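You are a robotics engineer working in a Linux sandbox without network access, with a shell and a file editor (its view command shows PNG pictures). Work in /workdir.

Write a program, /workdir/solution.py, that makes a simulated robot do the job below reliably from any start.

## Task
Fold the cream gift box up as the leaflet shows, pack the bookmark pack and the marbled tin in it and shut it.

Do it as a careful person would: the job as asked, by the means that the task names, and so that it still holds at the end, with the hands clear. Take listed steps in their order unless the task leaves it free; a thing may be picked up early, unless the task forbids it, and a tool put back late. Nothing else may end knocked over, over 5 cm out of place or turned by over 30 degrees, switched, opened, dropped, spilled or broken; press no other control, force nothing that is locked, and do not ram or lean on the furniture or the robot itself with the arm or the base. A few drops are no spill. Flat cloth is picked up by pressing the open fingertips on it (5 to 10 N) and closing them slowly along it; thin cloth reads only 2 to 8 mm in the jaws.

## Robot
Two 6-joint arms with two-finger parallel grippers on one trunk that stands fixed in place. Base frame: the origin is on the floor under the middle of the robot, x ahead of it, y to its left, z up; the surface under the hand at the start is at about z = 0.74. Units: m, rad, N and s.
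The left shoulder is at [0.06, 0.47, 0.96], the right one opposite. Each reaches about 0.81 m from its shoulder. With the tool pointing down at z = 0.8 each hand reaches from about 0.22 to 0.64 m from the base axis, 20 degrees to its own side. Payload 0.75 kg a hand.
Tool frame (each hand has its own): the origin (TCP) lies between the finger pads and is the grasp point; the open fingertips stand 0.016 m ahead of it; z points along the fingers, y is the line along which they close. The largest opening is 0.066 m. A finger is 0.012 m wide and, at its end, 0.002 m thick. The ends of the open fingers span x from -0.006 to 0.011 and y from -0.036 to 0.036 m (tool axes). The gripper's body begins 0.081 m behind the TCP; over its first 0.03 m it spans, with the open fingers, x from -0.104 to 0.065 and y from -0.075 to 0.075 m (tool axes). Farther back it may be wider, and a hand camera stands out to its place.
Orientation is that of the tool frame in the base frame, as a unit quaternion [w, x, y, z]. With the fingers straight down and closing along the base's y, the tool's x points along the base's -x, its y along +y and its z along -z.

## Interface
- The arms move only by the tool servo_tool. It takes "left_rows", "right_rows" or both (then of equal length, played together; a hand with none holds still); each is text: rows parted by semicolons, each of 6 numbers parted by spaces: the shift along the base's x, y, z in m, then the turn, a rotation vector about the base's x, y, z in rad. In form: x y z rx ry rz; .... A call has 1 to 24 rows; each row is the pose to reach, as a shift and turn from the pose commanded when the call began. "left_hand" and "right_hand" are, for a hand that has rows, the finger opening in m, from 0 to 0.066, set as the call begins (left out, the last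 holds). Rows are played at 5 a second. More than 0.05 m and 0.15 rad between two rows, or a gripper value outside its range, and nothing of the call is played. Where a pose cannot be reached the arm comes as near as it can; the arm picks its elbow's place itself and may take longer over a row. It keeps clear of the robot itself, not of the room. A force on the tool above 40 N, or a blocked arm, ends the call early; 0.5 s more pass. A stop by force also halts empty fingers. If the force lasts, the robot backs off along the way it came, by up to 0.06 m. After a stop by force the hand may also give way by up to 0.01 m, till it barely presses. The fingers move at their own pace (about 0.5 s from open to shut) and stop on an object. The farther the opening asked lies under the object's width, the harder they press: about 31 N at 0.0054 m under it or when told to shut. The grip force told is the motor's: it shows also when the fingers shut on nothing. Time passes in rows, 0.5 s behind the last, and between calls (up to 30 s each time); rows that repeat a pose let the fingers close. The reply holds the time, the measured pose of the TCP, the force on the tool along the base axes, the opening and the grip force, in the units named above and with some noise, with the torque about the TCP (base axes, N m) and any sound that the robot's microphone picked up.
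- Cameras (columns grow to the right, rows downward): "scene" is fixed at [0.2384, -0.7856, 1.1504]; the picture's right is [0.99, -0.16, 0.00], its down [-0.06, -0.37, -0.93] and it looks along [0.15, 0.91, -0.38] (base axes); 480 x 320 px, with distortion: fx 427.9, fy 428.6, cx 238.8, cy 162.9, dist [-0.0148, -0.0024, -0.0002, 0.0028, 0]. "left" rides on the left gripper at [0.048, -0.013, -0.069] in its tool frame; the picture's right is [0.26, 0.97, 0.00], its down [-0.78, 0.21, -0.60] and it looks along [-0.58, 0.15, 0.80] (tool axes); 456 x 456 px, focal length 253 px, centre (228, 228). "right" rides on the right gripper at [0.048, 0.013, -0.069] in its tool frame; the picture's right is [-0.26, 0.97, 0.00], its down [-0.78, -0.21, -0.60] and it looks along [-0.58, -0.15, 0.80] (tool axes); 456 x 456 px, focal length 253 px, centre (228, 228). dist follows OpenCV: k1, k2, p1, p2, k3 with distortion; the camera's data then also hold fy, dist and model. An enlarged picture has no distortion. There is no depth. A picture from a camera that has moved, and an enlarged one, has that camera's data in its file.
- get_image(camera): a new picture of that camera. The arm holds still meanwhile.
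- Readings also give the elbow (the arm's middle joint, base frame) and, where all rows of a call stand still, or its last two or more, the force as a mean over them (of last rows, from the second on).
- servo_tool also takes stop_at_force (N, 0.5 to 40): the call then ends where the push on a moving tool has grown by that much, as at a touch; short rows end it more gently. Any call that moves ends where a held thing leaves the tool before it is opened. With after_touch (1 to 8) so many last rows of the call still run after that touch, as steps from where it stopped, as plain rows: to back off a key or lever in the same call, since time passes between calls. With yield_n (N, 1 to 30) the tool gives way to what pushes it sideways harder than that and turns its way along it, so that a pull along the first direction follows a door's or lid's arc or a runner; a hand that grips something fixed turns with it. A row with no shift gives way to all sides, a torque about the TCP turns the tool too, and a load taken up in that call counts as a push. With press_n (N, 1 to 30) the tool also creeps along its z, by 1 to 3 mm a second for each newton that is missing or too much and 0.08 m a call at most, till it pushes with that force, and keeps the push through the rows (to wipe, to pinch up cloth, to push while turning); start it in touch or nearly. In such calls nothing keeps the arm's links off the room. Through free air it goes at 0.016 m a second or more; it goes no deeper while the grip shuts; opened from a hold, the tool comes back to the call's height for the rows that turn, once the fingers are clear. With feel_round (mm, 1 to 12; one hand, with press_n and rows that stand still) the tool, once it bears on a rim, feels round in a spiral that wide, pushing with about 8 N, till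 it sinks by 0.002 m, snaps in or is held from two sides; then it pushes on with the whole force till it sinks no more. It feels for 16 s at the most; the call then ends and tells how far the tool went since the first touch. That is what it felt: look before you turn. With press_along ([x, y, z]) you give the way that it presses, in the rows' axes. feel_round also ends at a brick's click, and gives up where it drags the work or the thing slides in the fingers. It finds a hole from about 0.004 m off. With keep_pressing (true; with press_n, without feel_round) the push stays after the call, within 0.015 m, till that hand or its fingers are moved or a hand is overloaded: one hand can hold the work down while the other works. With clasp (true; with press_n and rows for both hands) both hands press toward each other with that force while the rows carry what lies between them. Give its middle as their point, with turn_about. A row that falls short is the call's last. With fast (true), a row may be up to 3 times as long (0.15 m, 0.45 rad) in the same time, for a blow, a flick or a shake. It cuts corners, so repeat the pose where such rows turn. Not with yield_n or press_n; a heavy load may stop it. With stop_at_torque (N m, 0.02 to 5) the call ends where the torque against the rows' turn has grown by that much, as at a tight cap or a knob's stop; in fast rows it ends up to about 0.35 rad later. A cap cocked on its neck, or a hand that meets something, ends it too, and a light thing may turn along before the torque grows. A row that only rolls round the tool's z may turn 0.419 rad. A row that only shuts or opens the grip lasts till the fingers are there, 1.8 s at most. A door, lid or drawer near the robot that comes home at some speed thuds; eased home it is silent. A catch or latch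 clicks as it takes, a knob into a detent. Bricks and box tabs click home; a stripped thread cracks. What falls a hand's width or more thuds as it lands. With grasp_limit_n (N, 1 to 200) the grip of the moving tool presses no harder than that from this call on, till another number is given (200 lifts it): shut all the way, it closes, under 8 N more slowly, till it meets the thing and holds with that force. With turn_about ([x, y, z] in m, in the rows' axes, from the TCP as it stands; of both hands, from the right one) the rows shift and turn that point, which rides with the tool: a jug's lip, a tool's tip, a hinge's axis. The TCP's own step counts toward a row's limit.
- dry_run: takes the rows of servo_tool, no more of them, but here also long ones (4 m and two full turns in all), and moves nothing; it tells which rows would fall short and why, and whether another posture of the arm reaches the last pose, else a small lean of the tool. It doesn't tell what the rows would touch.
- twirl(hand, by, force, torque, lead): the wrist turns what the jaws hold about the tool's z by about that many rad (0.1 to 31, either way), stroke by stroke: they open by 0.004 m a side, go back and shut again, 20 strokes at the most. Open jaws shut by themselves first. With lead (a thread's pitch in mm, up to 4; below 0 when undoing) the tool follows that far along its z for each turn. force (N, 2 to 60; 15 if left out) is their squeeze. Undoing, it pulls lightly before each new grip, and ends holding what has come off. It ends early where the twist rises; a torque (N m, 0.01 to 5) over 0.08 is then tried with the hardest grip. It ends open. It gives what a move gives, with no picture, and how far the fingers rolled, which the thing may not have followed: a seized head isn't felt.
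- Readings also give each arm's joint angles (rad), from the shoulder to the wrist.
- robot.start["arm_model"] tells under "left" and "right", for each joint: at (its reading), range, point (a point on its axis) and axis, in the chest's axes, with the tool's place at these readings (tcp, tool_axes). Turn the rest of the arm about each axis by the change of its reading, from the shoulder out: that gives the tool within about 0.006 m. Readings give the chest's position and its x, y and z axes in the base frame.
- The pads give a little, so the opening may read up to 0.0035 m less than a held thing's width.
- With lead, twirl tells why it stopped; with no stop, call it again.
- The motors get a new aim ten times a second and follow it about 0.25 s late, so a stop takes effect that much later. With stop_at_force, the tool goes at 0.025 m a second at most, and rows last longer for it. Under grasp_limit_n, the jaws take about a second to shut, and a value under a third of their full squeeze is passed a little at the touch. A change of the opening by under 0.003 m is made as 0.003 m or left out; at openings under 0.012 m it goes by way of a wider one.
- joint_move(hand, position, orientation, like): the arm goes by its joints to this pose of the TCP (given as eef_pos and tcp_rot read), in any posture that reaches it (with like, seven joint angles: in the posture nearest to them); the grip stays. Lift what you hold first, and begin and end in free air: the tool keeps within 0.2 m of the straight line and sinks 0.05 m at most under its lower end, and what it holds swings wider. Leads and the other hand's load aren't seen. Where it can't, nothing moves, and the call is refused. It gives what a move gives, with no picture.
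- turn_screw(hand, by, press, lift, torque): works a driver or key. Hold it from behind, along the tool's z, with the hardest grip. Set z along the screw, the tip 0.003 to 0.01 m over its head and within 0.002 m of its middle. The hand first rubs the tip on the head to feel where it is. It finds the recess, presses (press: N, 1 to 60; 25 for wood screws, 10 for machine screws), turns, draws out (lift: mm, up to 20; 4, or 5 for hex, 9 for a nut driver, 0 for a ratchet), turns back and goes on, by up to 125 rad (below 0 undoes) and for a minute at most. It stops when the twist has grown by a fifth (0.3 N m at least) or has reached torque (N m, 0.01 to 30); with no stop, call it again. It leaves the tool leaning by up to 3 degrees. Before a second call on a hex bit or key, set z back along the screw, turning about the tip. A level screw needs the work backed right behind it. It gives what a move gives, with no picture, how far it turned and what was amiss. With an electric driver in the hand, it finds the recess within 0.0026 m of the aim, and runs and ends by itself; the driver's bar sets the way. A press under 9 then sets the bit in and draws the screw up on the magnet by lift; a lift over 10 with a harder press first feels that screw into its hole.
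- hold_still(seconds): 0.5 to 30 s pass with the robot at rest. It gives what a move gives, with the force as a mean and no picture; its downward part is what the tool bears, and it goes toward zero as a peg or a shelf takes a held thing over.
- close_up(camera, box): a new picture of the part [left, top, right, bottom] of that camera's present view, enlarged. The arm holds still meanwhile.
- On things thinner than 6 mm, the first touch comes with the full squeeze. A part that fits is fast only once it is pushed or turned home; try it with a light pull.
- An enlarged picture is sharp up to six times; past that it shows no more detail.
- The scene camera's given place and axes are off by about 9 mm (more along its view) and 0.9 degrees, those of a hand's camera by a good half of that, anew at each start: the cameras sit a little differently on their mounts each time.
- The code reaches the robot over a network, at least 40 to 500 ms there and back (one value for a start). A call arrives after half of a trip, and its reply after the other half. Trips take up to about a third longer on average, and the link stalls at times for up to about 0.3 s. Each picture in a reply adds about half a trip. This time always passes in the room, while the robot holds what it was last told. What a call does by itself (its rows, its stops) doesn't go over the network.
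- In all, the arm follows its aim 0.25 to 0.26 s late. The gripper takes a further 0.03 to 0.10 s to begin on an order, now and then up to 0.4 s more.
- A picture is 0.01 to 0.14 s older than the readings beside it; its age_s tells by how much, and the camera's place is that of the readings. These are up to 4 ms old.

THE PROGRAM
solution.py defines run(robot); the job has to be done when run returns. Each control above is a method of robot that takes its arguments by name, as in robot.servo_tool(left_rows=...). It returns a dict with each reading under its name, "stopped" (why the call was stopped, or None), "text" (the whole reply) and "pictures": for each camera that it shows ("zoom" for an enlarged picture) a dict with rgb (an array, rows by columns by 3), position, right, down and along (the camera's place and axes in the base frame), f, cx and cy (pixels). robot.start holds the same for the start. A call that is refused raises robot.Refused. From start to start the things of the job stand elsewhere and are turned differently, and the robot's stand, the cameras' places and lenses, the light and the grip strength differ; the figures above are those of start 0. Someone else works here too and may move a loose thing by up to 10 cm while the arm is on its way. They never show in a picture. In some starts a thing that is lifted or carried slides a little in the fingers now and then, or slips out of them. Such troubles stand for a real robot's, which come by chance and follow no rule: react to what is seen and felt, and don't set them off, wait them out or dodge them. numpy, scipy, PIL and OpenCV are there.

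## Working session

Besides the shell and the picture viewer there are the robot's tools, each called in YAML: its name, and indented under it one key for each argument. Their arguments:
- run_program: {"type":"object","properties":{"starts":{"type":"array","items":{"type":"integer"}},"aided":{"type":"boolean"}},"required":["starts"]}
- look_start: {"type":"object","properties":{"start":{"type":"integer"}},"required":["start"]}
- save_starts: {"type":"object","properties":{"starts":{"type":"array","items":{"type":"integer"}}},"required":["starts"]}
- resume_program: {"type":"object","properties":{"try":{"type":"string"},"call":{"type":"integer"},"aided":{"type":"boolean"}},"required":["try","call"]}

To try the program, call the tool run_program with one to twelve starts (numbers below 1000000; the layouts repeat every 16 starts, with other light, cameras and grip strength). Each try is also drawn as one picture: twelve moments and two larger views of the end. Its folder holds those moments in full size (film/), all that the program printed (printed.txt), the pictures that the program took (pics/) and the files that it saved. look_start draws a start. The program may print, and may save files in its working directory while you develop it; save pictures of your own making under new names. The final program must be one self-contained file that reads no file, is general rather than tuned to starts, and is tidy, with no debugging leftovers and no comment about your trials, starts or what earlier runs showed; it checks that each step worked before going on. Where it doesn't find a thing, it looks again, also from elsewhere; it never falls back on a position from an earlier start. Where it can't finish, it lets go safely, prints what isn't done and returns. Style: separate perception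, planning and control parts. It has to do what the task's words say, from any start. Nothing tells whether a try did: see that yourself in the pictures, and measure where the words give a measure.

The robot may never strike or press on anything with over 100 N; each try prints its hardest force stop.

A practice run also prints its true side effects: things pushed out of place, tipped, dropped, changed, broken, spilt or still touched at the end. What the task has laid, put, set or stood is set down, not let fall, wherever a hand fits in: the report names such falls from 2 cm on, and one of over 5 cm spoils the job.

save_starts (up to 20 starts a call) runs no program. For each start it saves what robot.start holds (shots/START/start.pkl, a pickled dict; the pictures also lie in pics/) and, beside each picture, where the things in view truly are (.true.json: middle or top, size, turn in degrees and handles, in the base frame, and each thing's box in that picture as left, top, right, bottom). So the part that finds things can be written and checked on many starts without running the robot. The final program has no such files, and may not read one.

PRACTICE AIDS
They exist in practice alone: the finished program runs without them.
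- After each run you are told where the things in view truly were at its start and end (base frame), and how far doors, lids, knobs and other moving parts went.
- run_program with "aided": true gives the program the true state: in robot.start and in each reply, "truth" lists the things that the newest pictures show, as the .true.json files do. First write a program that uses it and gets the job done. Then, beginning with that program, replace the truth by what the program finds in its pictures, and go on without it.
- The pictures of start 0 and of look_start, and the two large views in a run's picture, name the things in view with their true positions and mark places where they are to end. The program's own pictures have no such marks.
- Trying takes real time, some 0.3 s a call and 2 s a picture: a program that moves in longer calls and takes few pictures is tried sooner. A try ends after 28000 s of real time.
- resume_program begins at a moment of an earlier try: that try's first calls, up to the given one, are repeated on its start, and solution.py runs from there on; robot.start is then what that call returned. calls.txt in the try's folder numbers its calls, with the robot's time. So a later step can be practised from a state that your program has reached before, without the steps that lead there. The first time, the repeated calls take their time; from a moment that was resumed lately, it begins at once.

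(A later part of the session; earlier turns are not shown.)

```bash
cd /workdir; cat dev/ctl1.py
```

```text
import numpy as np, pickle, cv2
from scipy.spatial.transform import Rotation as Rot
np.set_printoptions(precision=4, suppress=True, linewidth=200)
def rv(v): return Rot.from_rotvec(np.asarray(v,float)).as_matrix()
def logR(R): return Rot.from_matrix(R).as_rotvec()
def qmat(q): return Rot.from_quat([q[1],q[2],q[3],q[0]]).as_matrix()
def Rz(a): c,s=np.cos(a),np.sin(a); return np.array([[c,-s,0],[s,c,0],[0,0,1.]])
def Ry(a): c,s=np.cos(a),np.sin(a); return np.array([[c,0,s],[0,1.,0],[-s,0,c]])
def Rx(a): c,s=np.cos(a),np.sin(a); return np.array([[1.,0,0],[0,c,-s],[0,s,c]])
D=np.pi/180
DOWN=np.diag([-1.,1,-1])
SH={'left':np.array([0.06,0.47,0.96]),'right':np.array([0.06,-0.47,0.96])}
def tool(az,tilt,roll=0): return Rz(az)@Ry(-tilt)@DOWN@Rz(roll)
SIDE={'left':1,'right':-1}
L1=np.hypot(0.3,0.05955); A1=np.arctan2(0.05955,0.3); L2=0.3; L3=0.1998
def fk(h,q,full=False):
    "q: yaw (ccw), shoulder, elbow, forearm roll, wrist pitch, tool roll (all right-handed)"
    R1=Rz(q[0]); R2=R1@Ry(q[1]); R3=R2@Ry(q[2]); R4=R3@Rz(q[3]); R5=R4@Ry(q[4]); R6=R5@Rz(q[5])
    s=SH[h]; e=s+R2@[0.05955,0,0.3]; w=e+R3[:,2]*L2; p=w+R5[:,2]*L3
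    if full: return p,R6,np.array([R1[:,2],R2[:,1],R3[:,1],R4[:,2],R5[:,1],R6[:,2]]),np.array([s,s,e,w,w,w])
    return p,R6
def ik(h,p,R,ref=None):
    w=p-L3*R[:,2]-SH[h]; q0=np.arctan2(w[1],w[0]); r=np.hypot(w[0],w[1]); d=np.linalg.norm(w)
    c=np.clip((d*d-L1*L1-L2*L2)/(2*L1*L2),-1,1); b=np.arccos(c)
    q1=np.arctan2(r,w[2])-np.arctan2(L2*np.sin(b),L1+L2*c)-A1; q2=b+A1
    M=(Rz(q0)@Ry(q1+q2)).T@R
    q4=np.arccos(np.clip(M[2,2],-1,1)); q3=np.arctan2(M[1,2],M[0,2]); q5=np.arctan2(M[2,1],-M[2,0])
    return np.array([q0,q1,q2,q3,q4,q5])
def jac(h,q):
    p,R,ax,pt=fk(h,q,True)
    return np.vstack([np.cross(ax,p-pt).T,ax.T])
def qread(h,r):
    q=np.array(r[h+'_joint angles'])[[0,1,3,4,5,6]]
    return q*[-SIDE[h],1,1,-SIDE[h],1,-SIDE[h]]
def grav(h,q):
    p,R,ax,pt=fk(h,q,True)
    M=[(0.8,(pt[1]+pt[2])/2,1),(0.7,(pt[2]+pt[3])/2,2),(0.75,p-R@[0.01,0,0.115],5)]
    return np.array([sum(m*9.81*np.cross(c-pt[j],[0,0,-1])@ax[j] for m,c,k in M if j<=k) for j in range(6)])
TIP=np.array([0.0025,0,0.016])
def tip(p,R,y=0,x=0,F=(0,0,0)):
    "TCP pose that puts the fingertip point (offset y along the closing axis) at p; F is the force on that point"
    r=R@(TIP+[x,y,0]); return np.asarray(p,float)-r,R,np.r_[F,np.cross(r,F)]
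KP=np.array([70,290,250,35,130,8.])
def full(g): return tuple(g) if len(g)==3 else (g[0],g[1],np.zeros(6))
class Arm:
    def __init__(s,h,start):
        s.h=h; s.dq=np.zeros(6); s.dz=0.
        s.cmd=(np.array(start[h+'_eef_pos'])+[0,0,0.008],DOWN.copy())
        s.th=np.r_[np.zeros(6),0,-1.5,-3,-10,-20,-2,2.5,15,8,6,6,4]*1e-3
        s.P=np.diag((np.r_[1.5,1.5,3,1,1,1,0.01,1.5,3,10,15,3,1,4,3,3,3,3]*1e-3)**2)
        s.read(start); s.sg=np.zeros(6); s.qd=s.q.copy(); s.goal=s.pose()
    def read(s,r):
        s.q=ik(s.h,np.array(r[s.h+'_eef_pos']),qmat(r[s.h+'_tcp_rot'])); s.F=np.array(r[s.h+'_ft_force']); s.w=r[s.h+'_width']
    def pose(s):
        p,R=fk(s.h,s.q+s.dq); return p+[0,0,s.dz],R
    def tip(s,y=0):
        p,R=s.pose(); return p+R@(TIP+[0,y,0])
    def X(s,q,sg):
        J=jac(s.h,q); Ji=J.T@np.linalg.inv(J@J.T+1e-6*np.eye(6))
        return np.c_[Ji[:,:3],Ji[:,3:]@fk(s.h,q)[1],np.diag(grav(s.h,q)),np.diag(sg)]
    def command(s,p,R,wr=np.zeros(6)):
        qd=ik(s.h,p-[0,0,s.dz],R)-s.dq; d=qd-s.qd
        s.run=np.where(d*s.run>=0,s.run+d,d)
        sg=np.where(abs(s.run)>0.0015,np.sign(s.run),s.sg); s.qd=qd
        if wr[2]>3 and getattr(s,'firm',False): sg[1:3]=s.sg[1:3]
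        s.sg=sg
        return fk(s.h,qd+s.X(qd,s.sg)@s.th-jac(s.h,qd).T@wr/KP)
    def anchor(s):
        s.cmd=fk(s.h,s.q+s.X(s.q,np.zeros(6))@s.th); s.goal=s.pose(); s.qd=s.q; s.P[:6,:6]+=np.diag([.002]*3+[.005]*3)**2
    def learn(s,q0):
        qc=ik(s.h,*s.cmd); X=s.X(s.q,s.sg); e=qc-s.q
        for j in range(6):
            if abs(s.run[j])>0.012 and (s.q[j]-q0[j])*s.sg[j]>0.008:
                x=X[j]; k=s.P@x/(x@s.P@x+(np.array([1.5,2,3,4,4,4])[j]*1e-3)**2); s.th=s.th+k*(e[j]-x@s.th); s.P=s.P-np.outer(k,x@s.P)
class Bot:
    def __init__(s,robot):
        s.r=robot; s.last=robot.start; s.log=[]; s.a={h:Arm(h,robot.start) for h in SH}; s.n=0; s.T={}
        for a in s.a.values(): a.run=np.zeros(6)
        s.note(robot.start)
    def note(s,r):
        for t in r.get('truth',[]): s.T[t['name'].replace('cream gift box','').strip() or 'box']=t
    def call(s,name,**k):
        r=getattr(s.r,name)(**k); s.n+=1
        if 'left_eef_pos' in r:
            s.last=r
            for a in s.a.values(): a.read(r)
        s.note(r); s.fresh=[t['name'].replace('cream gift box','').strip() or 'box' for t in r.get('truth',[])]
        s.log.append((name,k,dict(r),{h:a.pose() for h,a in s.a.items()}))
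        return r
    def save(s): pickle.dump((dict(s.r.start),s.log),open('log.pkl','wb'))
    def move(s,step=0.035,astep=0.12,hands={},hold=0,free=False,fix=0,**k):
        goals={h:k.pop(h) for h in SH if h in k}
        goals={h:[full(x) for x in (g if isinstance(g,list) else [g])] for h,g in goals.items()}
        n=max(len(g) for g in goals.values())
        path={h:[] for h in goals}; cur={h:full(s.a[h].goal) for h in goals}; q0={h:s.a[h].q for h in goals}
        def between(a,b,m):
            w=logR(b[1]@a[1].T); return [(a[0]+(b[0]-a[0])*j/m,rv(w*j/m)@a[1])+tuple(x+(y-x)*j/m for x,y in zip(a[2:],b[2:])) for j in range(1,m+1)]
        def count(a,b,st,ast): return max(int(np.ceil(np.linalg.norm(b[0]-a[0])/st)),int(np.ceil(np.linalg.norm(logR(b[1]@a[1].T))/ast)),1)
        last={h:s.a[h].cmd for h in goals}
        for i in range(n):
            nx={h:g[min(i,len(g)-1)] for h,g in goals.items()}
            m=max(count(cur[h],nx[h],step,astep) for h in goals)
            seg={h:between(cur[h],nx[h],m) for h in goals}
            for j in range(m):
                c={h:s.a[h].command(*seg[h][j]) for h in goals}
                mm=max(count(last[h],c[h],*((.148,.44) if k.get('fast') else (0.049,0.148))) for h in goals)
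                for h in goals: path[h]+=between(last[h],c[h],mm)
                last=c
            cur=nx
        for h in goals: path[h]+= [path[h][-1]]*hold; s.a[h].goal=cur[h]
        N=len(next(iter(path.values())))
        for a in range(0,N,24):
            kw=dict(k)
            for h in goals:
                p0,R0=s.a[h].cmd
                kw[h+'_rows']=';'.join(' '.join('%.5f'%v for v in np.r_[p-p0,logR(R@R0.T)]) for p,R in path[h][a:a+24])
                if h in hands: kw[h+'_hand']=hands[h]
                s.a[h].cmd=path[h][a:a+24][-1]
            r=s.call('servo_tool',**kw)
            short=[l for l in r['text'].split('\n') if 'out of reach' in l]
            if r['stopped'] or short:
                print('STOP',r['stopped'],short)
                for h in SH:
                    if r['stopped'] or any(l.startswith(h) for l in short): s.a[h].anchor()
                return r
        if free:
            for h in goals: s.a[h].learn(q0[h])
        for _ in range(fix):
            for h in goals:
                A=s.a[h]; A.run=np.zeros(6); A.qd=A.q.copy()
            s.move(**{h:cur[h] for h in goals})
        return r
    def err(s,h):
        p,R=s.a[h].pose(); g=s.a[h].goal; return np.round((p+R@TIP-g[0]-g[1]@TIP)*1000,1),np.round(logR(R@g[1].T)/D,1)
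    def angles(s):
        T=s.T
        return ' '.join('%s=%g%s'%(''.join(w[0] for w in n.split()) if n!='lid flap' else 'flap',t['now'],'' if n in s.fresh else '?') for n,t in sorted(T.items()) if 'now' in t and abs(t['now'])>0.5)+(' box %s %s tilt %s'%(T['box']['centre'],T['box']['yaw'],T['box']['tilt']) if 'box' in T else '')
from PIL import Image
def box_frame(b):
    T=b.T; c=np.array(T['box']['centre']); c[2]=0.74
    loc={'left side':(-91.5,0),'right side':(91.5,0),'front wall':(0,-66.6),'back wall':(0,66.6),'box':(0,0)}
    if abs(T['back wall']['now'])<3: loc['lid']=(0,113.6)
    if abs(T['back wall']['now'])<3 and abs(T['lid']['now'])<3: loc.update({'lid flap':(0,236.5),'left lid wing':(-87,175.3),'right lid wing':(87,175.3)})
    if abs(T['front wall']['now'])<3: loc.update({'wall top':(0,-113.7)})
    ns=[n for n in loc if n in b.fresh]
    A=np.array([loc[n] for n in ns])/1000; B=np.array([T[n].get('pivot',T[n]['centre'])[:2] for n in ns])
    a=A-A.mean(0);bb=B-B.mean(0); y=np.arctan2((a[:,0]*bb[:,1]-a[:,1]*bb[:,0]).sum(),(a*bb).sum()) if len(ns)>2 else T['box']['yaw']*D
    Y=Rz(y); c[:2]=B.mean(0)-Y[:2,:2]@A.mean(0)
    return c,Y
def shot(b,cam,P,size,name,cal=None):
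    "upright enlarged view of world point P, size = half width in m"
    if cam=='scene':
        c=b.r.start['pictures']['scene'] if 'scene' in b.r.start.get('pictures',{}) else b.scene
        t=np.array(c['position']); Rc=np.stack([c['right'],c['down'],c['along']],1); f,cx,cy=c['f'],c['cx'],c['cy']; asp=1.5; Wd,H=480,320
    else:
        p,R=b.a[cam].pose(); sg=SIDE[cam]; t=p+R@[0.048,-0.013*sg,-0.069]
        Rc=R@np.array([[.26*sg,.97,0],[-.78,.21*sg,-.6],[-.58,.15*sg,.8]]).T; f,cx,cy=252.7,228,228; asp=1; Wd=H=456
    d=(P-t)@Rc; u,v=cx+f*d[0]/d[2],cy+f*d[1]/d[2]; w=min(size/d[2]*f,H/2-1)
    u=np.clip(u,w*asp,Wd-w*asp); v=np.clip(v,w,H-w)
    r=b.call('close_up',camera=cam,box=[float(u-w*asp),float(v-w),float(u+w*asp),float(v+w)]); c=r['pictures']['zoom']
    t=np.array(c['position']); z=(P-t); dist=np.linalg.norm(z); z/=dist; x=np.cross(z,[0,0,1]); x/=np.linalg.norm(x); y=np.cross(z,x)
    X,Yy=np.meshgrid(np.linspace(-1,1,400)*size/dist,np.linspace(-1,1,400)*size/dist); Dv=z+X[...,None]*x+Yy[...,None]*y
    den=Dv@c['along']; im=cv2.remap((255*(c['rgb']/255.)**0.7).astype(np.uint8),(c['cx']+c['f']*(Dv@c['right'])/den).astype('f4'),(c['cy']+c['f']*(Dv@c['down'])/den).astype('f4'),cv2.INTER_LINEAR)
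    cv2.putText(im,name,(3,395),0,0.45,(255,255,0),1); b.shots=getattr(b,'shots',[])+[im]
    n=len(b.shots); cols=min(n,4); M=np.zeros((400*((n+cols-1)//cols),400*cols,3),np.uint8)
    for i,m in enumerate(b.shots): M[400*(i//cols):400*(i//cols)+400,400*(i%cols):400*(i%cols)+400]=m
    Image.fromarray(M).save('shots.png')
import copy
_call=Bot.call
def call2(s,name,**k):
    r=_call(s,name,**k); s.states=getattr(s,'states',{}); s.states[s.n]=copy.deepcopy(({h:a.__dict__ for h,a in s.a.items()},s.T,s.fresh)); return r
Bot.call=call2
def save2(s): pickle.dump((dict(s.r.start),s.log),open('log.pkl','wb')); pickle.dump(getattr(s,'states',{}),open('states.pkl','wb')); print('calls',s.n)
Bot.save=save2
def restore(robot,run,n):
    b=Bot(robot); st=pickle.load(open('/workdir/runs/%s/states.pkl'%run,'rb'))
    d,b.T,b.fresh=st[n]; b.n=n; b.states={k:v for k,v in st.items() if k<=n}
    for h in d: b.a[h].__dict__.update(d[h]); b.a[h].read(robot.start)
    b.scene=pickle.load(open('/workdir/shots/%d/start.pkl'%int(run.split('start')[1].split('_')[0]),'rb'))['pictures']['scene']
    return b
```

```bash
cd /workdir; cat dev/prim.py
```

```text
Z=np.array([0,0,1.])
def setup12(b):
    b.a['left'].dq=np.array([0.8745,0.3423,-0.5602,-1.666,1.2834,4.716])*D
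    b.a['right'].dq=np.array([0.3089,-0.0764,0.0818,-0.076,-0.795,3.1295])*D
def frame(b):
    b.C,b.Y=box_frame(b)
def W(b,x,y,z): return b.C+b.Y@np.array([x,y,z])/1000
def loc(b,p): return np.round(b.Y.T@(p-b.C)*1000,1)
def down(yv): return np.stack([np.cross(yv,-Z),yv,-Z],1)
def say(b,tag,h,only=None):
    w=b.a[h].w; T=b.T; b.said=getattr(b,'said',{})
    ang=' '.join('%s=%.0f%s'%(''.join(x[0] for x in n.split()) if n!='lid flap' else 'flap',t['now'],'' if n in b.fresh else '?') for n,t in sorted(T.items()) if 'now' in t and abs(t['now']-b.said.get(n,0))>1.5)
    b.said.update({n:t['now'] for n,t in T.items() if 'now' in t and abs(t['now']-b.said.get(n,0))>1.5})
    C,Y=box_frame(b); d=loc(b,C)
    snd=[l for l in b.last['text'].split('\n') if 'sound' in l.lower() or 'click' in l.lower()]
    print(b.n,tag,loc(b,b.a[h].tip(w/2)),loc(b,b.a[h].tip(-w/2)),'w%.1f'%(w*1e3),'F%.0f'%b.last[h+'_finger_force'],ang,'| d',d[:2],'%.1f'%(logR(Y@b.Y.T)[2]/D),'t%.0f'%T['box']['tilt'],*snd)
def opening(a,L,hh,phi):
    c,s=np.cos(phi),np.sin(phi); dv=hh+a*s
    return a*c+np.sqrt(max(L*L-dv*dv,0))
def claw(b,h,H,e,L,th0,a,phi,F,lean,s,N=15,f0=-2.0,squeeze=None,hold=0,name='',da=8.4,fast=False):
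    frame(b); Hw=W(b,H[0],H[1],0); ew=b.Y@np.array([e[0],e[1],0.]); k=np.cross(ew,Z)
    R=lambda f: rv(k*f*D)@rv(ew*lean*D)@down(s*ew)
    A=lambda z,f,w,n=0,a=a: tip(Hw-ew*a/1000+Z*(z+2.5+3*abs(np.sin(lean*D))+2*np.sin(max(f,0)*D))/1000,R(f),-s*w/2000,F=Z*n)
    if th0>4: f0=0
    hh=L*np.sin(th0*D); w0=a+L*np.cos(th0*D)
    go(b,**{h:A(hh+25,f0,66)},hands={h:0.066})
    b.move(**{h:[A(6,f0,66),A(0,f0,66),A(0,f0,66,N/2),A(0,f0,66,N)]},step=0.02)
    if th0<=4: say(b,name+' down',h)
    b.move(**{h:A(0,f0,w0,N)},hands={h:0.0},hold=3,grasp_limit_n=F); say(b,name+' close',h)
    w0=b.a[h].w*1000; a2=w0-L*np.cos(th0*D)
    fs=np.linspace(f0,phi,int(np.ceil((phi-f0)/da))+1)[1:]
    b.move(**{h:[A(0,f,opening(a2,L,hh,f*D),N) for f in fs]},astep=.44 if fast else .149,**({'fast':True} if fast else {})); say(b,'  roll',h)
    if squeeze:
        b.move(**{h:A(1,squeeze[1],2,5,4)},hands={h:0.0},hold=4,grasp_limit_n=squeeze[0]); say(b,'  squeeze',h)
    if hold: b.call('hold_still',seconds=hold)
    w=b.a[h].w*1000
    if w<15:
        b.move(**{h:A(2,-5,w,0,2)})
        b.move(**{h:[A(4,-5,w,0,2)]*2+[A(L+20,-5,w,0,-4)]},hands={h:0.03})
    else:
        b.move(**{h:A(0,phi*.45,w,5)})
        b.move(**{h:[A(6,phi*.45,w)]*2+[A(L*.6+15,0,w)]},hands={h:min(0.066,w/1000+.016)})
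    say(b,'  open',h)
def drag(b,h,grip,C2,yaw2,R0):
    frame(b); g=np.array([grip[0],grip[1],0])/1000
    P=lambda C,Y,z,n=0: tip(C+Y@g+Z*z/1000,Y@b.Y.T@R0,F=Z*n)
    go(b,**{h:P(b.C,b.Y,70)},hands={h:0.066})
    b.move(**{h:[P(b.C,b.Y,10),P(b.C,b.Y,3.5),P(b.C,b.Y,3.5,5)]})
    C2=np.array([C2[0],C2[1],.74]); Y2=Rz(yaw2*D)
    b.move(**{h:P(C2,Y2,3.5,5)},step=0.015,astep=.06)
    b.move(**{h:[P(C2,Y2,10),P(C2,Y2,70)]}); say(b,'drag',h)
def lean_tool(b,h,yv,leanv):
    "fingers down, closing along box direction yv, body leaning by the rotation towards box direction leanv (deg)"
    v=b.Y@np.array([leanv[0],leanv[1],0.]); return rv(np.cross(Z,v)*D)@down(b.Y@np.array([yv[0],yv[1],0.]))
def hold_on(b,h,P,R,N=12):
    go(b,**{h:tip(W(b,P[0],P[1],80),R)},hands={h:0.0})
    b.move(**{h:[tip(W(b,P[0],P[1],10),R),tip(W(b,P[0],P[1],4),R),tip(W(b,P[0],P[1],4),R,F=Z*N)]})
def lift(b,h,dz=0.08,**k):
    p,R=b.a[h].goal[:2]; b.move(**{h:[(p+Z*.006,R),(p+Z*dz,R)]},**k)
def ear(b,h,sx,sy,s,leanv=(0,0),peak=165,hold=0,name='',r=42,zt=28,M=0.06):
    frame(b); al=b.T['right side' if sx>0 else 'left side']['now']*D
    lv=np.array([leanv[0],leanv[1],0.])
    def P(th,z=zt,out=0,m=0):
        th*=D; d=np.array([-sx*np.sin(th),sy*np.cos(th),0]); n=np.array([-sx*np.cos(th),-sy*np.sin(th),0])
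        R=lean_tool(b,h,s*n,d*(d@lv))
        p=np.array([sx*(91.5+out),sy*63.2,z])+d*r
        return tip(W(b,*p),R,F=-b.Y@n*m/(r/1000))
    o=zt/np.tan(al)
    go(b,**{h:P(0,80,o+2)},hands={h:0.03})
    b.move(**{h:P(0,zt,o+2)},free=True)
    b.move(**{h:P(0,zt,o)},hands={h:0.004},hold=2,grasp_limit_n=25); say(b,name+' fork',h)
    ths=np.linspace(0,peak,22)[1:]
    b.move(**{h:[P(t,zt,o*max(0,1-t/200),M) for t in ths]},astep=.149); say(b,'  turned',h)
    if hold: b.call('hold_still',seconds=hold)
    b.move(**{h:[P(t,zt,o*.7) for t in np.linspace(peak,92,10)[1:]]},astep=.149,hands={h:0.014})
    b.move(**{h:[P(92,zt,o*.7)]*2+[P(92,75,o)]},hands={h:0.025}); say(b,'  open',h)

def chk(h,g):
    q=ik(h,g[0],g[1]); return np.round(q,2)

def park(b,h,y=230,z=130):
    sg=SIDE[h]; go(b,**{h:tip(np.array([.36,sg*y/1000,.74+z/1000]),tool(-sg*90*D,10*D))})
def scoop(b,h,x=0,N=8):
    frame(b); ew=b.Y@np.array([0,1.,0]); k=b.Y@np.array([1.,0,0])
    R=lambda t: rv(k*t*D)@down(ew)
    O=lambda y,z,t,w,F=(0,0): tip(W(b,x,y,z),R(t),-w/2000,F=b.Y@np.array([0,F[0],F[1]]))
    go(b,**{h:O(-150,70,40,60)},hands={h:0.06})
    b.move(**{h:[O(-142,10,40,60),O(-138,2,40,60),O(-128,1.5,40,60)]},step=.02); say(b,'under',h)
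    b.move(**{h:[O(-115,2,40,60,(-4,-2)),O(-108,7,40,60,(-5,-5)),O(-101,14,40,60,(-5,-6))]},step=.008); say(b,' lift',h)
    b.move(**{h:[O(-90,25,40,60,(-7,-6)),O(-78,33,38,60,(-9,-3)),O(-68,37,36,60,(-10,0))]},step=.008); say(b,' up',h)
    shot(b,'scene',W(b,0,-50,40),0.12,'up')
    b.move(**{h:O(-68,37,33,42,(-10,0))},hands={h:0.042},hold=1,grasp_limit_n=200); say(b,' near',h)
    b.move(**{h:[O(-68,37,20,42,(-4,8)),O(-68,37,8,42,(-2,12)),O(-69,32,0,42,(0,12))]},step=.008,astep=.08); say(b,' over',h)
    shot(b,'scene',W(b,0,-50,40),0.12,'over')
    b.move(**{h:[O(-69,18,0,36,(0,12))]},step=.006,hands={h:0.036}); say(b,' down',h)
    b.move(**{h:[O(-68,16,0,10,(0,5))]},hands={h:0.0},hold=5); say(b,' pinch',h)
    shot(b,'scene',W(b,0,-50,40),0.12,'pinch')
def swing(h,a,c,m):
    "m poses from a to c: tool axis by the short way, roll joint linear"
    q5a,q5c=ik(h,a[0],a[1])[5],ik(h,c[0],c[1])[5]; za,zc=a[1][:,2],c[1][:,2]; ax=np.cross(za,zc); n=np.linalg.norm(ax); ax=ax/max(n,1e-9)*np.arctan2(n,za@zc); out=[]
    for t in np.arange(1,m+1)/m:
        p=a[0]+(c[0]-a[0])*t; R=rv(ax*t)@a[1]; out.append((p,R@Rz(q5a+(q5c-q5a)*t-ik(h,p,R)[5])))
    return out
def go(b,hands={},**g):
    cur={h:b.a[h].goal for h in g}
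    m=max(int(max(np.linalg.norm(g[h][0]-cur[h][0])/.07,abs(ik(h,*g[h][:2])[5]-ik(h,*cur[h][:2])[5])/.35,np.linalg.norm(g[h][1][:,2]-cur[h][1][:,2])/.2))+1 for h in g)
    return b.move(**{h:swing(h,cur[h],g[h],m) for h in g},hands=hands,step=.14,astep=.44,fast=True,hold=1)
def claw2(b,h,H,e,L,th0,a,phi,s,lean=0,N=18,F=12,over=0,hold=0,name='',side=0,top=None):
    frame(b); Hw=W(b,H[0],H[1],0); ew=b.Y@np.array([e[0],e[1],0.]); k=np.cross(ew,Z)
    if s is None: s=min((1,-1),key=lambda s:max(abs(ik(h,Hw,rv(k*f*D)@down(s*ew))[5]) for f in (0,23,46)))
    R=lambda f: rv(k*f*D)@rv(ew*lean*D)@down(s*ew)
    A=lambda z,f,w,n=0,a=a: tip(Hw-ew*a/1000+Z*(z+2.5+3*abs(np.sin(lean*D))+2*np.sin(max(f,0)*D))/1000,R(f),-s*w/2000,F=Z*n)
    f0=0 if th0>4 else -2.5
    hh=L*np.sin(th0*D); w0=a+L*np.cos(th0*D)
    go(b,**{h:A((top or hh)+20,f0,66,0,a-side)},hands={h:0.066})
    b.move(**{h:[A(10,f0,66,0,a-side),A(6,f0,66),A(0,f0,66),A(0,f0,66,N/2),A(0,f0,66,N)]},step=0.02)
    b.move(**{h:A(0,f0,w0,N)},hands={h:0.0},hold=3,grasp_limit_n=F); say(b,name+' close',h)
    w0=b.a[h].w*1000; a2=w0-L*np.cos(th0*D)
    fs=np.linspace(f0,phi,int(np.ceil((phi-f0)/8.4))+1)[1:]
    b.move(**{h:[A(0,f,opening(a2,L,hh,f*D),N) for f in fs]},astep=.149); say(b,'  roll',h)
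    if over:
        b.move(**{h:A(0,phi,10,N*.7)},hands={h:0.0},hold=4,grasp_limit_n=over); say(b,'  over',h)
    if hold: b.call('hold_still',seconds=hold); say(b,'  held',h)
    w=b.a[h].w*1000; w2=min(66,max(w+16,50))
    b.move(**{h:[A(0,phi*.8,(w+w2)/2,5),A(3,phi*.6,w2),A(8,phi*.4,w2),A((top or L*.8)+20,0,w2)]},hands={h:w2/1000},grasp_limit_n=200)
    say(b,'  open',h)
def scoop2(b,h,x=0,t0=40,r=38):
    frame(b); ew=b.Y@np.array([0,1.,0]); k=b.Y@np.array([1.,0,0]); th0=b.T['front wall']['now']
    R=lambda t: rv(k*t*D)@down(ew)
    O=lambda y,z,t,w,F=(0,0): tip(W(b,x,y,z),R(t),-w/2000,F=b.Y@np.array([0,F[0],F[1]]))
    arc=lambda a: O(-66.6-r*np.cos(a*D)-1.4*np.sin(a*D),max(1.4+r*np.sin(a*D)-1.4*np.cos(a*D),2),t0,66,(-5*np.sin(a*D),-5*np.cos(a*D)))
    go(b,**{h:O(-150,70,t0,66)},hands={h:0.066})
    b.move(**{h:[O(-140,12,t0,66),O(-130,3,t0,66),O(-115,3,t0,66)]},step=.02); say(b,'under',h)
    b.move(**{h:[arc(a) for a in np.arange(10,51,10)]},step=.01); say(b,' lift',h)
    shot(b,'scene',W(b,0,-50,40),0.11,'lift')
    b.move(**{h:[arc(a) for a in np.arange(60,91,10)]},step=.01); say(b,' up',h)
    shot(b,'scene',W(b,0,-50,40),0.11,'up')
    b.move(**{h:O(-68,39,t0,42,(-6,0))},hands={h:0.042},hold=1); say(b,' near',h)
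    b.move(**{h:[O(-68,39,20,42,(-4,4)),O(-68,39,8,42,(-2,8)),O(-69,34,0,42,(0,8))]},step=.008,astep=.08); say(b,' over',h)
    shot(b,'scene',W(b,0,-50,40),0.11,'over')
    b.move(**{h:[O(-69,20,0,36,(0,8))]},step=.006,hands={h:0.036}); say(b,' down',h)
    shot(b,'scene',W(b,0,-50,40),0.11,'down')
    b.move(**{h:[O(-68,16,0,10,(0,4))]},hands={h:0.0},hold=5); say(b,' pinch',h)
    shot(b,'scene',W(b,0,-50,40),0.11,'pinch')
def scoop3(b,h,g,x=0,t0=40,r=38,ri=35,pics=False):
    frame(b); ew=b.Y@np.array([0,1.,0]); k=b.Y@np.array([1.,0,0]); th0=b.T['front wall']['now']
    R=lambda t: rv(k*t*D)@down(ew)
    O=lambda y,z,t,w,F=(0,0): tip(W(b,x,y,z),R(t),-w/2000,F=b.Y@np.array([0,F[0],F[1]]))
    arc=lambda a,f=5: O(-66.6-r*np.cos(a*D)-1.4*np.sin(a*D),max(1.4+r*np.sin(a*D)-1.4*np.cos(a*D),2),t0,66,(-f*np.sin(a*D),-f*np.cos(a*D)))
    def I(e,t,f=6):
        y=-59.9+ri*np.cos(e*D)+1.4*np.sin(e*D); z=48.5-ri*np.sin(e*D)+1.4*np.cos(e*D); w=(y+68.5)/np.cos(t*D)
        return tip(W(b,x,y,z),R(t),w/2000,F=Z*f*np.cos(e*D)),w/1000
    go(b,**{h:O(-150,70,t0,66)},hands={h:0.066})
    b.move(**{h:[O(-140,12,t0,66),O(-130,3,t0,66),O(-115,3,t0,66)]+[arc(a,5*(a>th0)) for a in np.arange(10,91,10)]},step=.015); say(b,' up',h)
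    p,w=I(-5,20)
    b.move(**{h:[O(-68,38,t0,w*1e3,(-5,0))]*2+[O(-68,38,28,w*1e3,(-4,0)),p,I(15,20)[0]]},hands={h:w},step=.008,astep=.1); say(b,' over',h)
    if pics: shot(b,'scene',W(b,0,-50,40),0.11,'over')
    q,Rl=b.a[g].goal[:2]
    b.move(**{g:[(q+Z*.006,Rl),(q+Z*.05+ew*.05,Rl),(q+Z*.08+ew*.1,Rl)]}); say(b,' free',h)
    for e in (35,60):
        p,w=I(e,0); b.move(**{h:p},hands={h:w},step=.008,astep=.1,hold=1); say(b,' e%d'%e,h)
    b.move(**{h:I(90,0)[0]},hands={h:0.0},hold=5,step=.005); say(b,' pinch',h); print([l for l in b.last['text'].split('\n') if not l.startswith(('left','right','chest','time'))][:3])
    b.move(**{h:[O(-68,14,0,10)]*2+[O(-68,80,0,10)]},hands={h:0.04}); say(b,' open',h)
    if pics: shot(b,'scene',W(b,0,-50,40),0.11,'end')
def go(b,hands={},**g):
    cur={h:b.a[h].goal for h in g}; q0={h:b.a[h].q for h in g}
    up={h:(g[h][0]+Z*.02,g[h][1]) for h in g}
    m=max(int(max(np.linalg.norm(up[h][0]-cur[h][0])/.07,abs(ik(h,*up[h])[5]-ik(h,*cur[h][:2])[5])/.35,np.linalg.norm(g[h][1][:,2]-cur[h][1][:,2])/.2))+1 for h in g)
    r=b.move(**{h:swing(h,cur[h],up[h],m)+[(g[h][0]+Z*z,g[h][1]) for z in (.01,.003,0)] for h in g},hands=hands,step=.14,astep=.44,fast=True)
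    if not r['stopped']:
        for h in g: b.a[h].learn(q0[h])
    b.errs=getattr(b,'errs',[])+[b.err(h)[0] for h in g]
    return r
def go(b,hands={},**g):
    cur={h:b.a[h].goal for h in g}; q0={h:b.a[h].q for h in g}
    up={h:(g[h][0]+Z*.022,g[h][1]) for h in g}
    m=max(int(max(np.linalg.norm(up[h][0]-cur[h][0])/.07,abs(ik(h,*up[h])[5]-ik(h,*cur[h][:2])[5])/.35,np.linalg.norm(g[h][1][:,2]-cur[h][1][:,2])/.2))+1 for h in g)
    b.move(**{h:swing(h,cur[h],up[h],m) for h in g},hands=hands,step=.14,astep=.44,fast=True)
    r=b.move(**g,step=.008,free=True)
    for h in g: b.a[h].firm=True
    b.errs=getattr(b,'errs',[])+[b.err(h)[0] for h in g]
    return r
def fold(b,h,nm,H,e,L,amax):
    for st in range(6):
        th=b.T[nm]['now']; last=th>25; a=min(60-L*np.cos(th*D),amax if last else 24)
        claw2(b,h,H,e,L,th,a,46 if last else 42 if th>4 else 32,None,N=13,over=22 if last else 0,hold=4 if last else 0,name=nm)
        if last: break
def strip(b,h,g,x=0,ri=35,pics=False):
    frame(b); ew=b.Y@np.array([0,1.,0]); k=b.Y@np.array([1.,0,0])
    R=lambda t: rv(k*t*D)@down(ew)
    def pt(h1,h2,h3,r,off=1.4):
        d=lambda a: np.array([-np.cos(a*D),np.sin(a*D)]); a=h1+h2+h3
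        return np.array([-66.6,1.4])+47.1*d(h1)+6.7*d(h1+h2)+r*d(a)+off*d(a-90),d(a+90)
    def at(p,t,w,side,f=0,n=(0,0)): return tip(W(b,x,*p),R(t),side*w/2000,F=-b.Y@np.array([0,n[0],n[1]])*f)
    a2=b.T['wall top']['now']; a3=b.T['inner wall']['now']
    if b.T['front wall']['now']<25:
        e,_=pt(0,a2,a3,44); u=np.array([np.sin(45*D),-np.cos(45*D)]); t0=e+u*10; t0[1]=max(t0[1],2.5)
        go(b,**{h:at(t0+[-30,25],45,32,-1)},hands={h:0.032})
        path=[at(t0+[-22,0],45,32,-1),at(t0,45,32,-1)]
        for h1 in np.arange(8,89,8):
            p,n=pt(h1,a2+min(h1,20),a3+min(h1,8),36); path.append(at(p,45,32,-1,3,n))
        b.move(**{h:path},step=.015,hold=5); say(b,'pass1',h)
        if pics: shot(b,'scene',W(b,0,-50,40),0.11,'pass1')
        b.move(**{h:[at(p+[-25,25],45,32,-1),at(p+[-80,30],45,32,-1)]}); say(b,' back',h)
    a1=b.T['front wall']['now']; a2=b.T['wall top']['now']; a3=b.T['inner wall']['now']; frame(b)
    p,n=pt(a1,a2,a3,ri,3.4); w=48
    b.move(**{h:at(p-n*20+[0,10],40,w,1)},hands={h:w/1000},grasp_limit_n=200)
    b.move(**{h:at(p-n*8,40,w,1)},free=True)
    path=[]
    for h1 in np.linspace(a1,90,7):
        p,n=pt(h1,a2+min(h1-a1,20),a3+min(h1-a1,8),ri,3); path.append(at(p,40,w,1,3,n))
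    b.move(**{h:path},step=.015); say(b,' up',h)
    if pics: shot(b,'scene',W(b,0,-50,40),0.11,'up')
    path=[]
    for f in np.linspace(0,1,7)[1:]:
        p,n=pt(90,a2+20+(97-a2-20)*f,a3+8,ri,2); path.append(at(p,40-20*f,w,1,6,n))
    b.move(**{h:path},step=.015); say(b,' over',h)
    if pics: shot(b,'scene',W(b,0,-50,40),0.11,'over')
    q,Rl=b.a[g].goal[:2]
    b.move(**{g:[(q+Z*.006,Rl),(q+Z*.05+ew*.04,Rl),(q+Z*.06+ew*.07,Rl)]}); say(b,' free',h)
    for e in (35,62):
        p,n=pt(90,90,e,ri); w=p[0]+68.5; b.move(**{h:at(p,0,w,1,6*np.cos(e*D),(0,-1))},hands={h:w/1000},step=.008,astep=.1,hold=1); say(b,' e%d'%e,h)
    b.move(**{h:at((-58.5,14),0,9.5,1)},hands={h:0.0},hold=5,step=.005); say(b,' pinch',h)
    print([l for l in b.last['text'].split('\n') if not l.startswith(('left','right','chest','time','stops'))][:3])
    if pics: shot(b,'scene',W(b,0,-50,40),0.11,'pinch')
def hold2(b,h,P,lean,s,N=10):
    R=lean_tool(b,h,(s,0),(0,lean))
    go(b,**{h:tip(W(b,P[0],P[1],70),R)},hands={h:0.06})
    b.move(**{h:[tip(W(b,P[0],P[1],10),R),tip(W(b,P[0],P[1],5),R),tip(W(b,P[0],P[1],5),R,F=Z*N)]})
def ear2(b,h,sx,sy,s,leanv=(0,0),peak=165,hold=0,name='',r=42,zt=28,M=0.06):
    frame(b); al=b.T['right side' if sx>0 else 'left side']['now']*D
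    lv=np.array([leanv[0],leanv[1],0.])
    def P(th,z=zt,out=0,m=0):
        th*=D; d=np.array([-sx*np.sin(th),sy*np.cos(th),0]); n=np.array([-sx*np.cos(th),-sy*np.sin(th),0])
        R=lean_tool(b,h,s*n,d*(d@lv))
        p=np.array([sx*(91.5+out),sy*63.2,z])+d*r
        return tip(W(b,*p),R,F=-b.Y@n*m/(r/1000))
    o=zt/np.tan(al); rest=.56*(peak-12)+2
    go(b,**{h:P(0,75,o+2)},hands={h:0.03})
    b.move(**{h:P(0,zt,o+2)},free=True)
    b.move(**{h:P(0,zt,o*.5)},hands={h:0.004},hold=2,grasp_limit_n=25); say(b,name+' fork',h)
    ths=np.linspace(0,peak,20)[1:]
    b.move(**{h:[P(t,zt-2*np.sin(t*D),o*.5*max(0,1-t/40),M) for t in ths]},astep=.149); say(b,'  turned',h)
    if hold: b.call('hold_still',seconds=hold)
    b.move(**{h:[P(t,zt-2,0,M*(t-rest)/(peak-rest)) for t in np.linspace(peak,rest,10)[1:]]},astep=.149); say(b,'  back',h)
    b.move(**{h:[P(rest,zt,o*.5)]*2+[P(rest,75,o)]},hands={h:0.025}); say(b,'  open',h)
def strip2(b,h,g,x=0,ri=35,t=40,pics=False):
    frame(b); ew=b.Y@np.array([0,1.,0]); k=b.Y@np.array([1.,0,0])
    R=lambda t: rv(k*t*D)@down(ew)
    def pt(h1,h2,h3,r,off=1.4):
        d=lambda a: np.array([-np.cos(a*D),np.sin(a*D)]); a=h1+h2+h3
        return np.array([-66.6,1.4])+47.1*d(h1)+6.7*d(h1+h2)+r*d(a)+off*d(a-90),d(a+90)
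    def at(p,t,w,side,f=0,n=(0,0)): return tip(W(b,x,*p),R(t),side*w/2000,F=-b.Y@np.array([0,n[0],n[1]])*f)
    a2=b.T['wall top']['now']; a3=b.T['inner wall']['now']
    fl=np.array([-np.sin((t-20)*D),np.cos((t-20)*D)]); nf=np.array([fl[1],-fl[0]])
    def push(h1):
        m=min(1,h1/60); h2,h3=a2+20*m,a3+16*m
        if h1+h2+h3<110-t: return pt(h1,h2,h3,44)[0]-fl*12-nf*3
        return pt(h1,h2,h3,32,3.4)[0]
    p=push(0); p[1]=max(p[1],3); w=min(20,(p[1]-3)/np.sin(t*D))
    go(b,**{h:at(p+[-18,35],t,w,1)},hands={h:w/1000})
    b.move(**{h:[at(p+[-12,0],t,w,1),at(p,t,w,1)]+[at(push(a),t,w,1,2,nf) for a in (4,8,12,16,20)]},step=.012,grasp_limit_n=200); say(b,'lift',h)
    if pics: shot(b,'scene',W(b,0,-70,40),0.12,'lift')
    w=46
    b.move(**{h:[at(push(a),t,w,1,2+a/45,(1,0)) for a in np.linspace(28,90,9)]},hands={h:w/1000},step=.016); say(b,' up',h)
    if pics: shot(b,'scene',W(b,0,-50,40),0.11,'up')
    path=[]
    for f in np.linspace(0,1,7)[1:]:
        p,n=pt(90,a2+20+(70-a2-20)*f,a3+16+(30-a3-16)*f,32+3*f,3.4-1.4*f); path.append(at(p,t-20*f,w,1,6,n+[.7*f,0]))
    b.move(**{h:path},step=.012); say(b,' over',h)
    if pics: shot(b,'scene',W(b,0,-50,40),0.11,'over')
    q,Rl=b.a[g].goal[:2]
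    b.move(**{g:[(q+Z*.006,Rl),(q+Z*.06+ew*.03,Rl),(q+Z*.08+ew*.09,Rl)]}); say(b,' free',h)
    for e in (35,62):
        p,n=pt(90,68+e/6,22+e*5/6,ri); w=p[0]+68.5; b.move(**{h:at(p,0,w,1,7*np.cos(e*D)+2,(0,-1))},hands={h:w/1000},step=.008,astep=.1,hold=1); say(b,' e%d'%e,h)
    b.move(**{h:at((-58.5,14),0,9.5,1,2,(0,-1))},hands={h:0.0},hold=5,step=.005); say(b,' pinch',h)
    print([l for l in b.last['text'].split('\n') if not l.startswith(('left','right','chest','time','stops'))][:3])
    if pics: shot(b,'scene',W(b,0,-50,40),0.11,'pinch')
    b.move(**{h:[at((-58.5,14),0,9.5,1)]*2+[at((-58.5,80),0,9.5,1)]},hands={h:0.04}); say(b,' open',h)
def chain(h1,h2,h3,r,off=1.4):
    d=lambda a: np.array([-np.cos(a*D),np.sin(a*D)]); a=h1+h2+h3
    return np.array([-66.6,1.4])+47.1*d(h1)+6.7*d(h1+h2)+r*d(a)+off*d(a-90)
def lead(b,h,path,off,gain=.8,lim=.012,**k):
    "follow path with the running position correction off (updated in place)"
    r=b.move(**{h:[(g[0]+off,)+tuple(g[1:]) for g in path]},**k)
    e=path[-1][0]+path[-1][1]@TIP-b.a[h].tip(); off+=gain*e; np.clip(off,-lim,lim,out=off)
    return np.round(b.Y.T@e*1e3,1)
def snd(b): [print('   ',l) for l in b.last['text'].split('\n') if not l.startswith(('left','right','chest','time','stops'))][:3]
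def pickplace(b,h,nm,dst,yv):
    frame(b); t=b.T[nm]; c=np.array(t['centre']); c[2]=.74
    Yd=b.Y@np.array([yv[0],yv[1],0.]); best=None
    for yaw in ([t['yaw']*D,t['yaw']*D+np.pi] if 'pack' in nm else np.arange(12)*30*D):
        for s in (1,-1):
            for ln in (0,10,-10,20,-20):
                R0=down(Rz(yaw)[:,0])@Ry(ln*D); R1=down(s*Yd)@Ry(ln*D); qs=[ik(h,c+Z*.02,R0),ik(h,W(b,*dst,20),R1)]
                cost=abs(ln)*.01+sum(10*max(q[1]-1.05,0)+max(abs(q[5])-2.5,0) for q in qs)+.05*abs(qs[0][5]-qs[1][5])
                if best is None or cost<best[0]: best=(cost,R0,R1,ln)
    _,R0,R1,ln=best; print('pick',nm,ln,_)
    go(b,**{h:tip(c+Z*.045,R0)},hands={h:.066})
    b.move(**{h:tip(c+Z*.005,R0)},step=.015); b.move(**{h:tip(c+Z*.005,R0)},hands={h:0.},hold=5,grasp_limit_n=14); say(b,'grip',h)
    b.move(**{h:tip(c+Z*.085,R0)}); w=b.a[h].w
    b.move(**{h:swing(h,b.a[h].goal,tip(W(b,*dst,85),R1),12)},step=.045)
    b.move(**{h:[tip(W(b,*dst,20),R1),tip(W(b,*dst,8),R1)]},step=.015); say(b,'put',h)
    b.move(**{h:[tip(W(b,*dst,8),R1)]*2+[tip(W(b,*dst,90),R1)]},hands={h:min(w+.012,.066)},grasp_limit_n=200)
def claw3(b,h,H,e,L,th0,a,phi,s=None,N=12,F=12,over=0,hold=0,name='',ao=32):
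    frame(b); Hw=W(b,H[0],H[1],0); ew=b.Y@np.array([e[0],e[1],0.]); k=np.cross(ew,Z)
    if s is None: s=min((1,-1),key=lambda s:max(abs(ik(h,Hw,rv(k*f*D)@down(s*ew))[5]) for f in (0,23,46)))
    R=lambda f: rv(k*f*D)@down(s*ew)
    A=lambda z,f,w,n=0,a=a: tip(Hw-ew*a/1000+Z*(z+2.5+2*np.sin(max(f,0)*D))/1000,R(f),-s*w/2000,F=Z*n)
    f0=0 if th0>4 else -2.5
    hh=L*np.sin(th0*D); w0=a+L*np.cos(th0*D)
    go(b,**{h:A(hh+20,f0,66)},hands={h:0.066})
    b.move(**{h:[A(10,f0,66),A(6,f0,66),A(0,f0,66),A(0,f0,66,N/2),A(0,f0,66,N)]},step=0.02)
    b.move(**{h:A(0,f0,w0,N)},hands={h:0.0},hold=3,grasp_limit_n=F); say(b,name+' close',h)
    w0=b.a[h].w*1000; a2=w0-L*np.cos(th0*D)
    fs=np.linspace(f0,phi,int(np.ceil((phi-f0)/8.4))+1)[1:]
    b.move(**{h:[A(0,f,opening(a2,L,hh,f*D),N) for f in fs]},astep=.149); say(b,'  roll',h)
    w=b.a[h].w*1000
    if over:
        b.move(**{h:[A(0,phi,w+(4-w)*t,N*.7,a+(ao-a)*t) for t in (.2,.4,.6,.8,1)]},hands={h:0.0},hold=2,grasp_limit_n=over); say(b,'  over',h)
        b.move(**{h:A(-2,phi,4,N,ao)},hold=5*hold); say(b,'  held',h)
        d=loc(b,b.a[h].tip())-[H[0],H[1],1.4]; u=-(d[0]*e[0]+d[1]*e[1]); r=np.hypot(u,d[2]); t0=180-np.degrees(np.arctan2(d[2],u))
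        P=lambda t,f,z=0: tip(Hw+ew*r*np.cos(t*D)/1000+Z*(1.4+z+r*np.sin(t*D))/1000,R(f))
        b.move(**{h:[P(t0+(97-t0)*x,phi+(7-phi)*x) for x in np.linspace(0,1,7)[1:]]},grasp_limit_n=200); say(b,'  back',h)
        b.move(**{h:[P(97,7)]*2+[P(97,7,40)]},hands={h:0.03})
    else:
        w2=min(66,max(w+16,50))
        b.move(**{h:[A(1,phi*.7,(w+w2)/2,3),A(4,phi*.5,w2),A(8,phi*.4,w2),A(L*.8+20,0,w2)]},hands={h:w2/1000},grasp_limit_n=200)
    say(b,'  open',h)
def claw4(b,h,H,e,L,th0,a,phi,s=None,N=12,F=12,over=0,hold=0,name=''):
    frame(b); Hw=W(b,H[0],H[1],0); ew=b.Y@np.array([e[0],e[1],0.]); k=np.cross(ew,Z)
    if s is None: s=min((1,-1),key=lambda s:max(abs(ik(h,Hw,rv(k*f*D)@down(s*ew))[5]) for f in (0,23,46)))
    R=lambda f: rv(k*f*D)@down(s*ew)
    A=lambda z,f,w,n=0,a=a: tip(Hw-ew*a/1000+Z*(z+2.5+2*np.sin(max(f,0)*D))/1000,R(f),-s*w/2000,F=Z*n)
    f0=0 if th0>4 else -2.5
    hh=L*np.sin(th0*D); w0=a+L*np.cos(th0*D)
    go(b,**{h:A(hh+20,f0,66)},hands={h:0.066})
    b.move(**{h:[A(10,f0,66),A(6,f0,66),A(0,f0,66),A(0,f0,66,N/2),A(0,f0,66,N)]},step=0.02)
    b.move(**{h:A(0,f0,w0,N)},hands={h:0.0},hold=3,grasp_limit_n=F); say(b,name+' close',h)
    w0=b.a[h].w*1000; a2=w0-L*np.cos(th0*D)
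    fs=np.linspace(f0,phi,int(np.ceil((phi-f0)/8.4))+1)[1:]
    b.move(**{h:[A(0,f,opening(a2,L,hh,f*D),N) for f in fs]},astep=.149); say(b,'  roll',h)
    w=b.a[h].w*1000
    if over:
        b.move(**{h:A(0,phi,7,N)},hands={h:0.0},hold=4+5*hold,grasp_limit_n=over); say(b,'  over',h)
        w=b.a[h].w*1000
        b.move(**{h:A(0,phi-2,17,5)},hands={h:.017},grasp_limit_n=200)
        b.move(**{h:A(0,phi-8,27,4)},hands={h:.027})
        b.move(**{h:[A(0,28,38,3),A(2,18,38),A(8,10,38)]},hands={h:.038},astep=.149); say(b,'  loose',h)
        b.move(**{h:[A(10,8,50),A(L+15,0,50)]},hands={h:.05},astep=.149)
    else:
        w2=min(66,max(w+16,50))
        b.move(**{h:[A(1,phi*.7,(w+w2)/2,3),A(4,phi*.5,w2),A(8,phi*.4,w2),A(L*.8+20,0,w2)]},hands={h:w2/1000},grasp_limit_n=200)
    say(b,'  open',h)
def lidpt(bw,l,s,d=0):
    "point of the lid in the box's y-z plane: s from its hinge, d towards its inner side"
    u=lambda a: np.array([np.cos(a*D),np.sin(a*D)])
    return np.array([66.6,1.4])+47*u(bw)+s*u(bw+l)+d*u(bw+l+90)
def ear3(b,h,sx,sy,s,th0,leanv=(0,0),peak=165,hold=2,name='',r=42,zt=30,M=0.06):
    frame(b); al=b.T['right side' if sx>0 else 'left side']['now']*D
    lv=np.array([leanv[0],leanv[1],0.])
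    def P(th,z=zt,out=0,m=0):
        th*=D; d=np.array([-sx*np.sin(th),sy*np.cos(th),0]); n=np.array([-sx*np.cos(th),-sy*np.sin(th),0])
        R=lean_tool(b,h,s*n,d*(d@lv))
        p=np.array([sx*(91.5+out),sy*63.2,z])+d*r
        return tip(W(b,*p),R,F=-b.Y@n*m/(r/1000))
    o=zt/np.tan(al); rest=.56*(peak-12)+6; off=np.zeros(3)
    go(b,**{h:P(th0,75,o+2)},hands={h:0.03})
    b.move(**{h:P(th0,zt,o+2)},free=True)
    b.move(**{h:P(th0,zt,o*.5)},hands={h:0.004},hold=2,grasp_limit_n=25); say(b,name+' fork',h)
    ths=np.linspace(th0,peak-15,int((peak-th0)/8))[1:]
    e=lead(b,h,[P(t,zt,o*.5*max(0,1-t/40),M) for t in ths],off,astep=.149); say(b,'  turned %s'%e,h)
    e=lead(b,h,[P(t,zt,0,M) for t in (peak-7,peak)],off,astep=.149,hold=5*hold); say(b,'  peak %s'%e,h)
    b.move(**{h:[P(t,zt,0,M*(t-rest)/(peak-rest)) for t in np.linspace(peak,rest,10)[1:]]},astep=.149); say(b,'  back',h)
    b.move(**{h:[P(rest,zt,o*.5)]*2+[P(rest,75,o)]},hands={h:0.025},grasp_limit_n=200); say(b,'  open',h)
```

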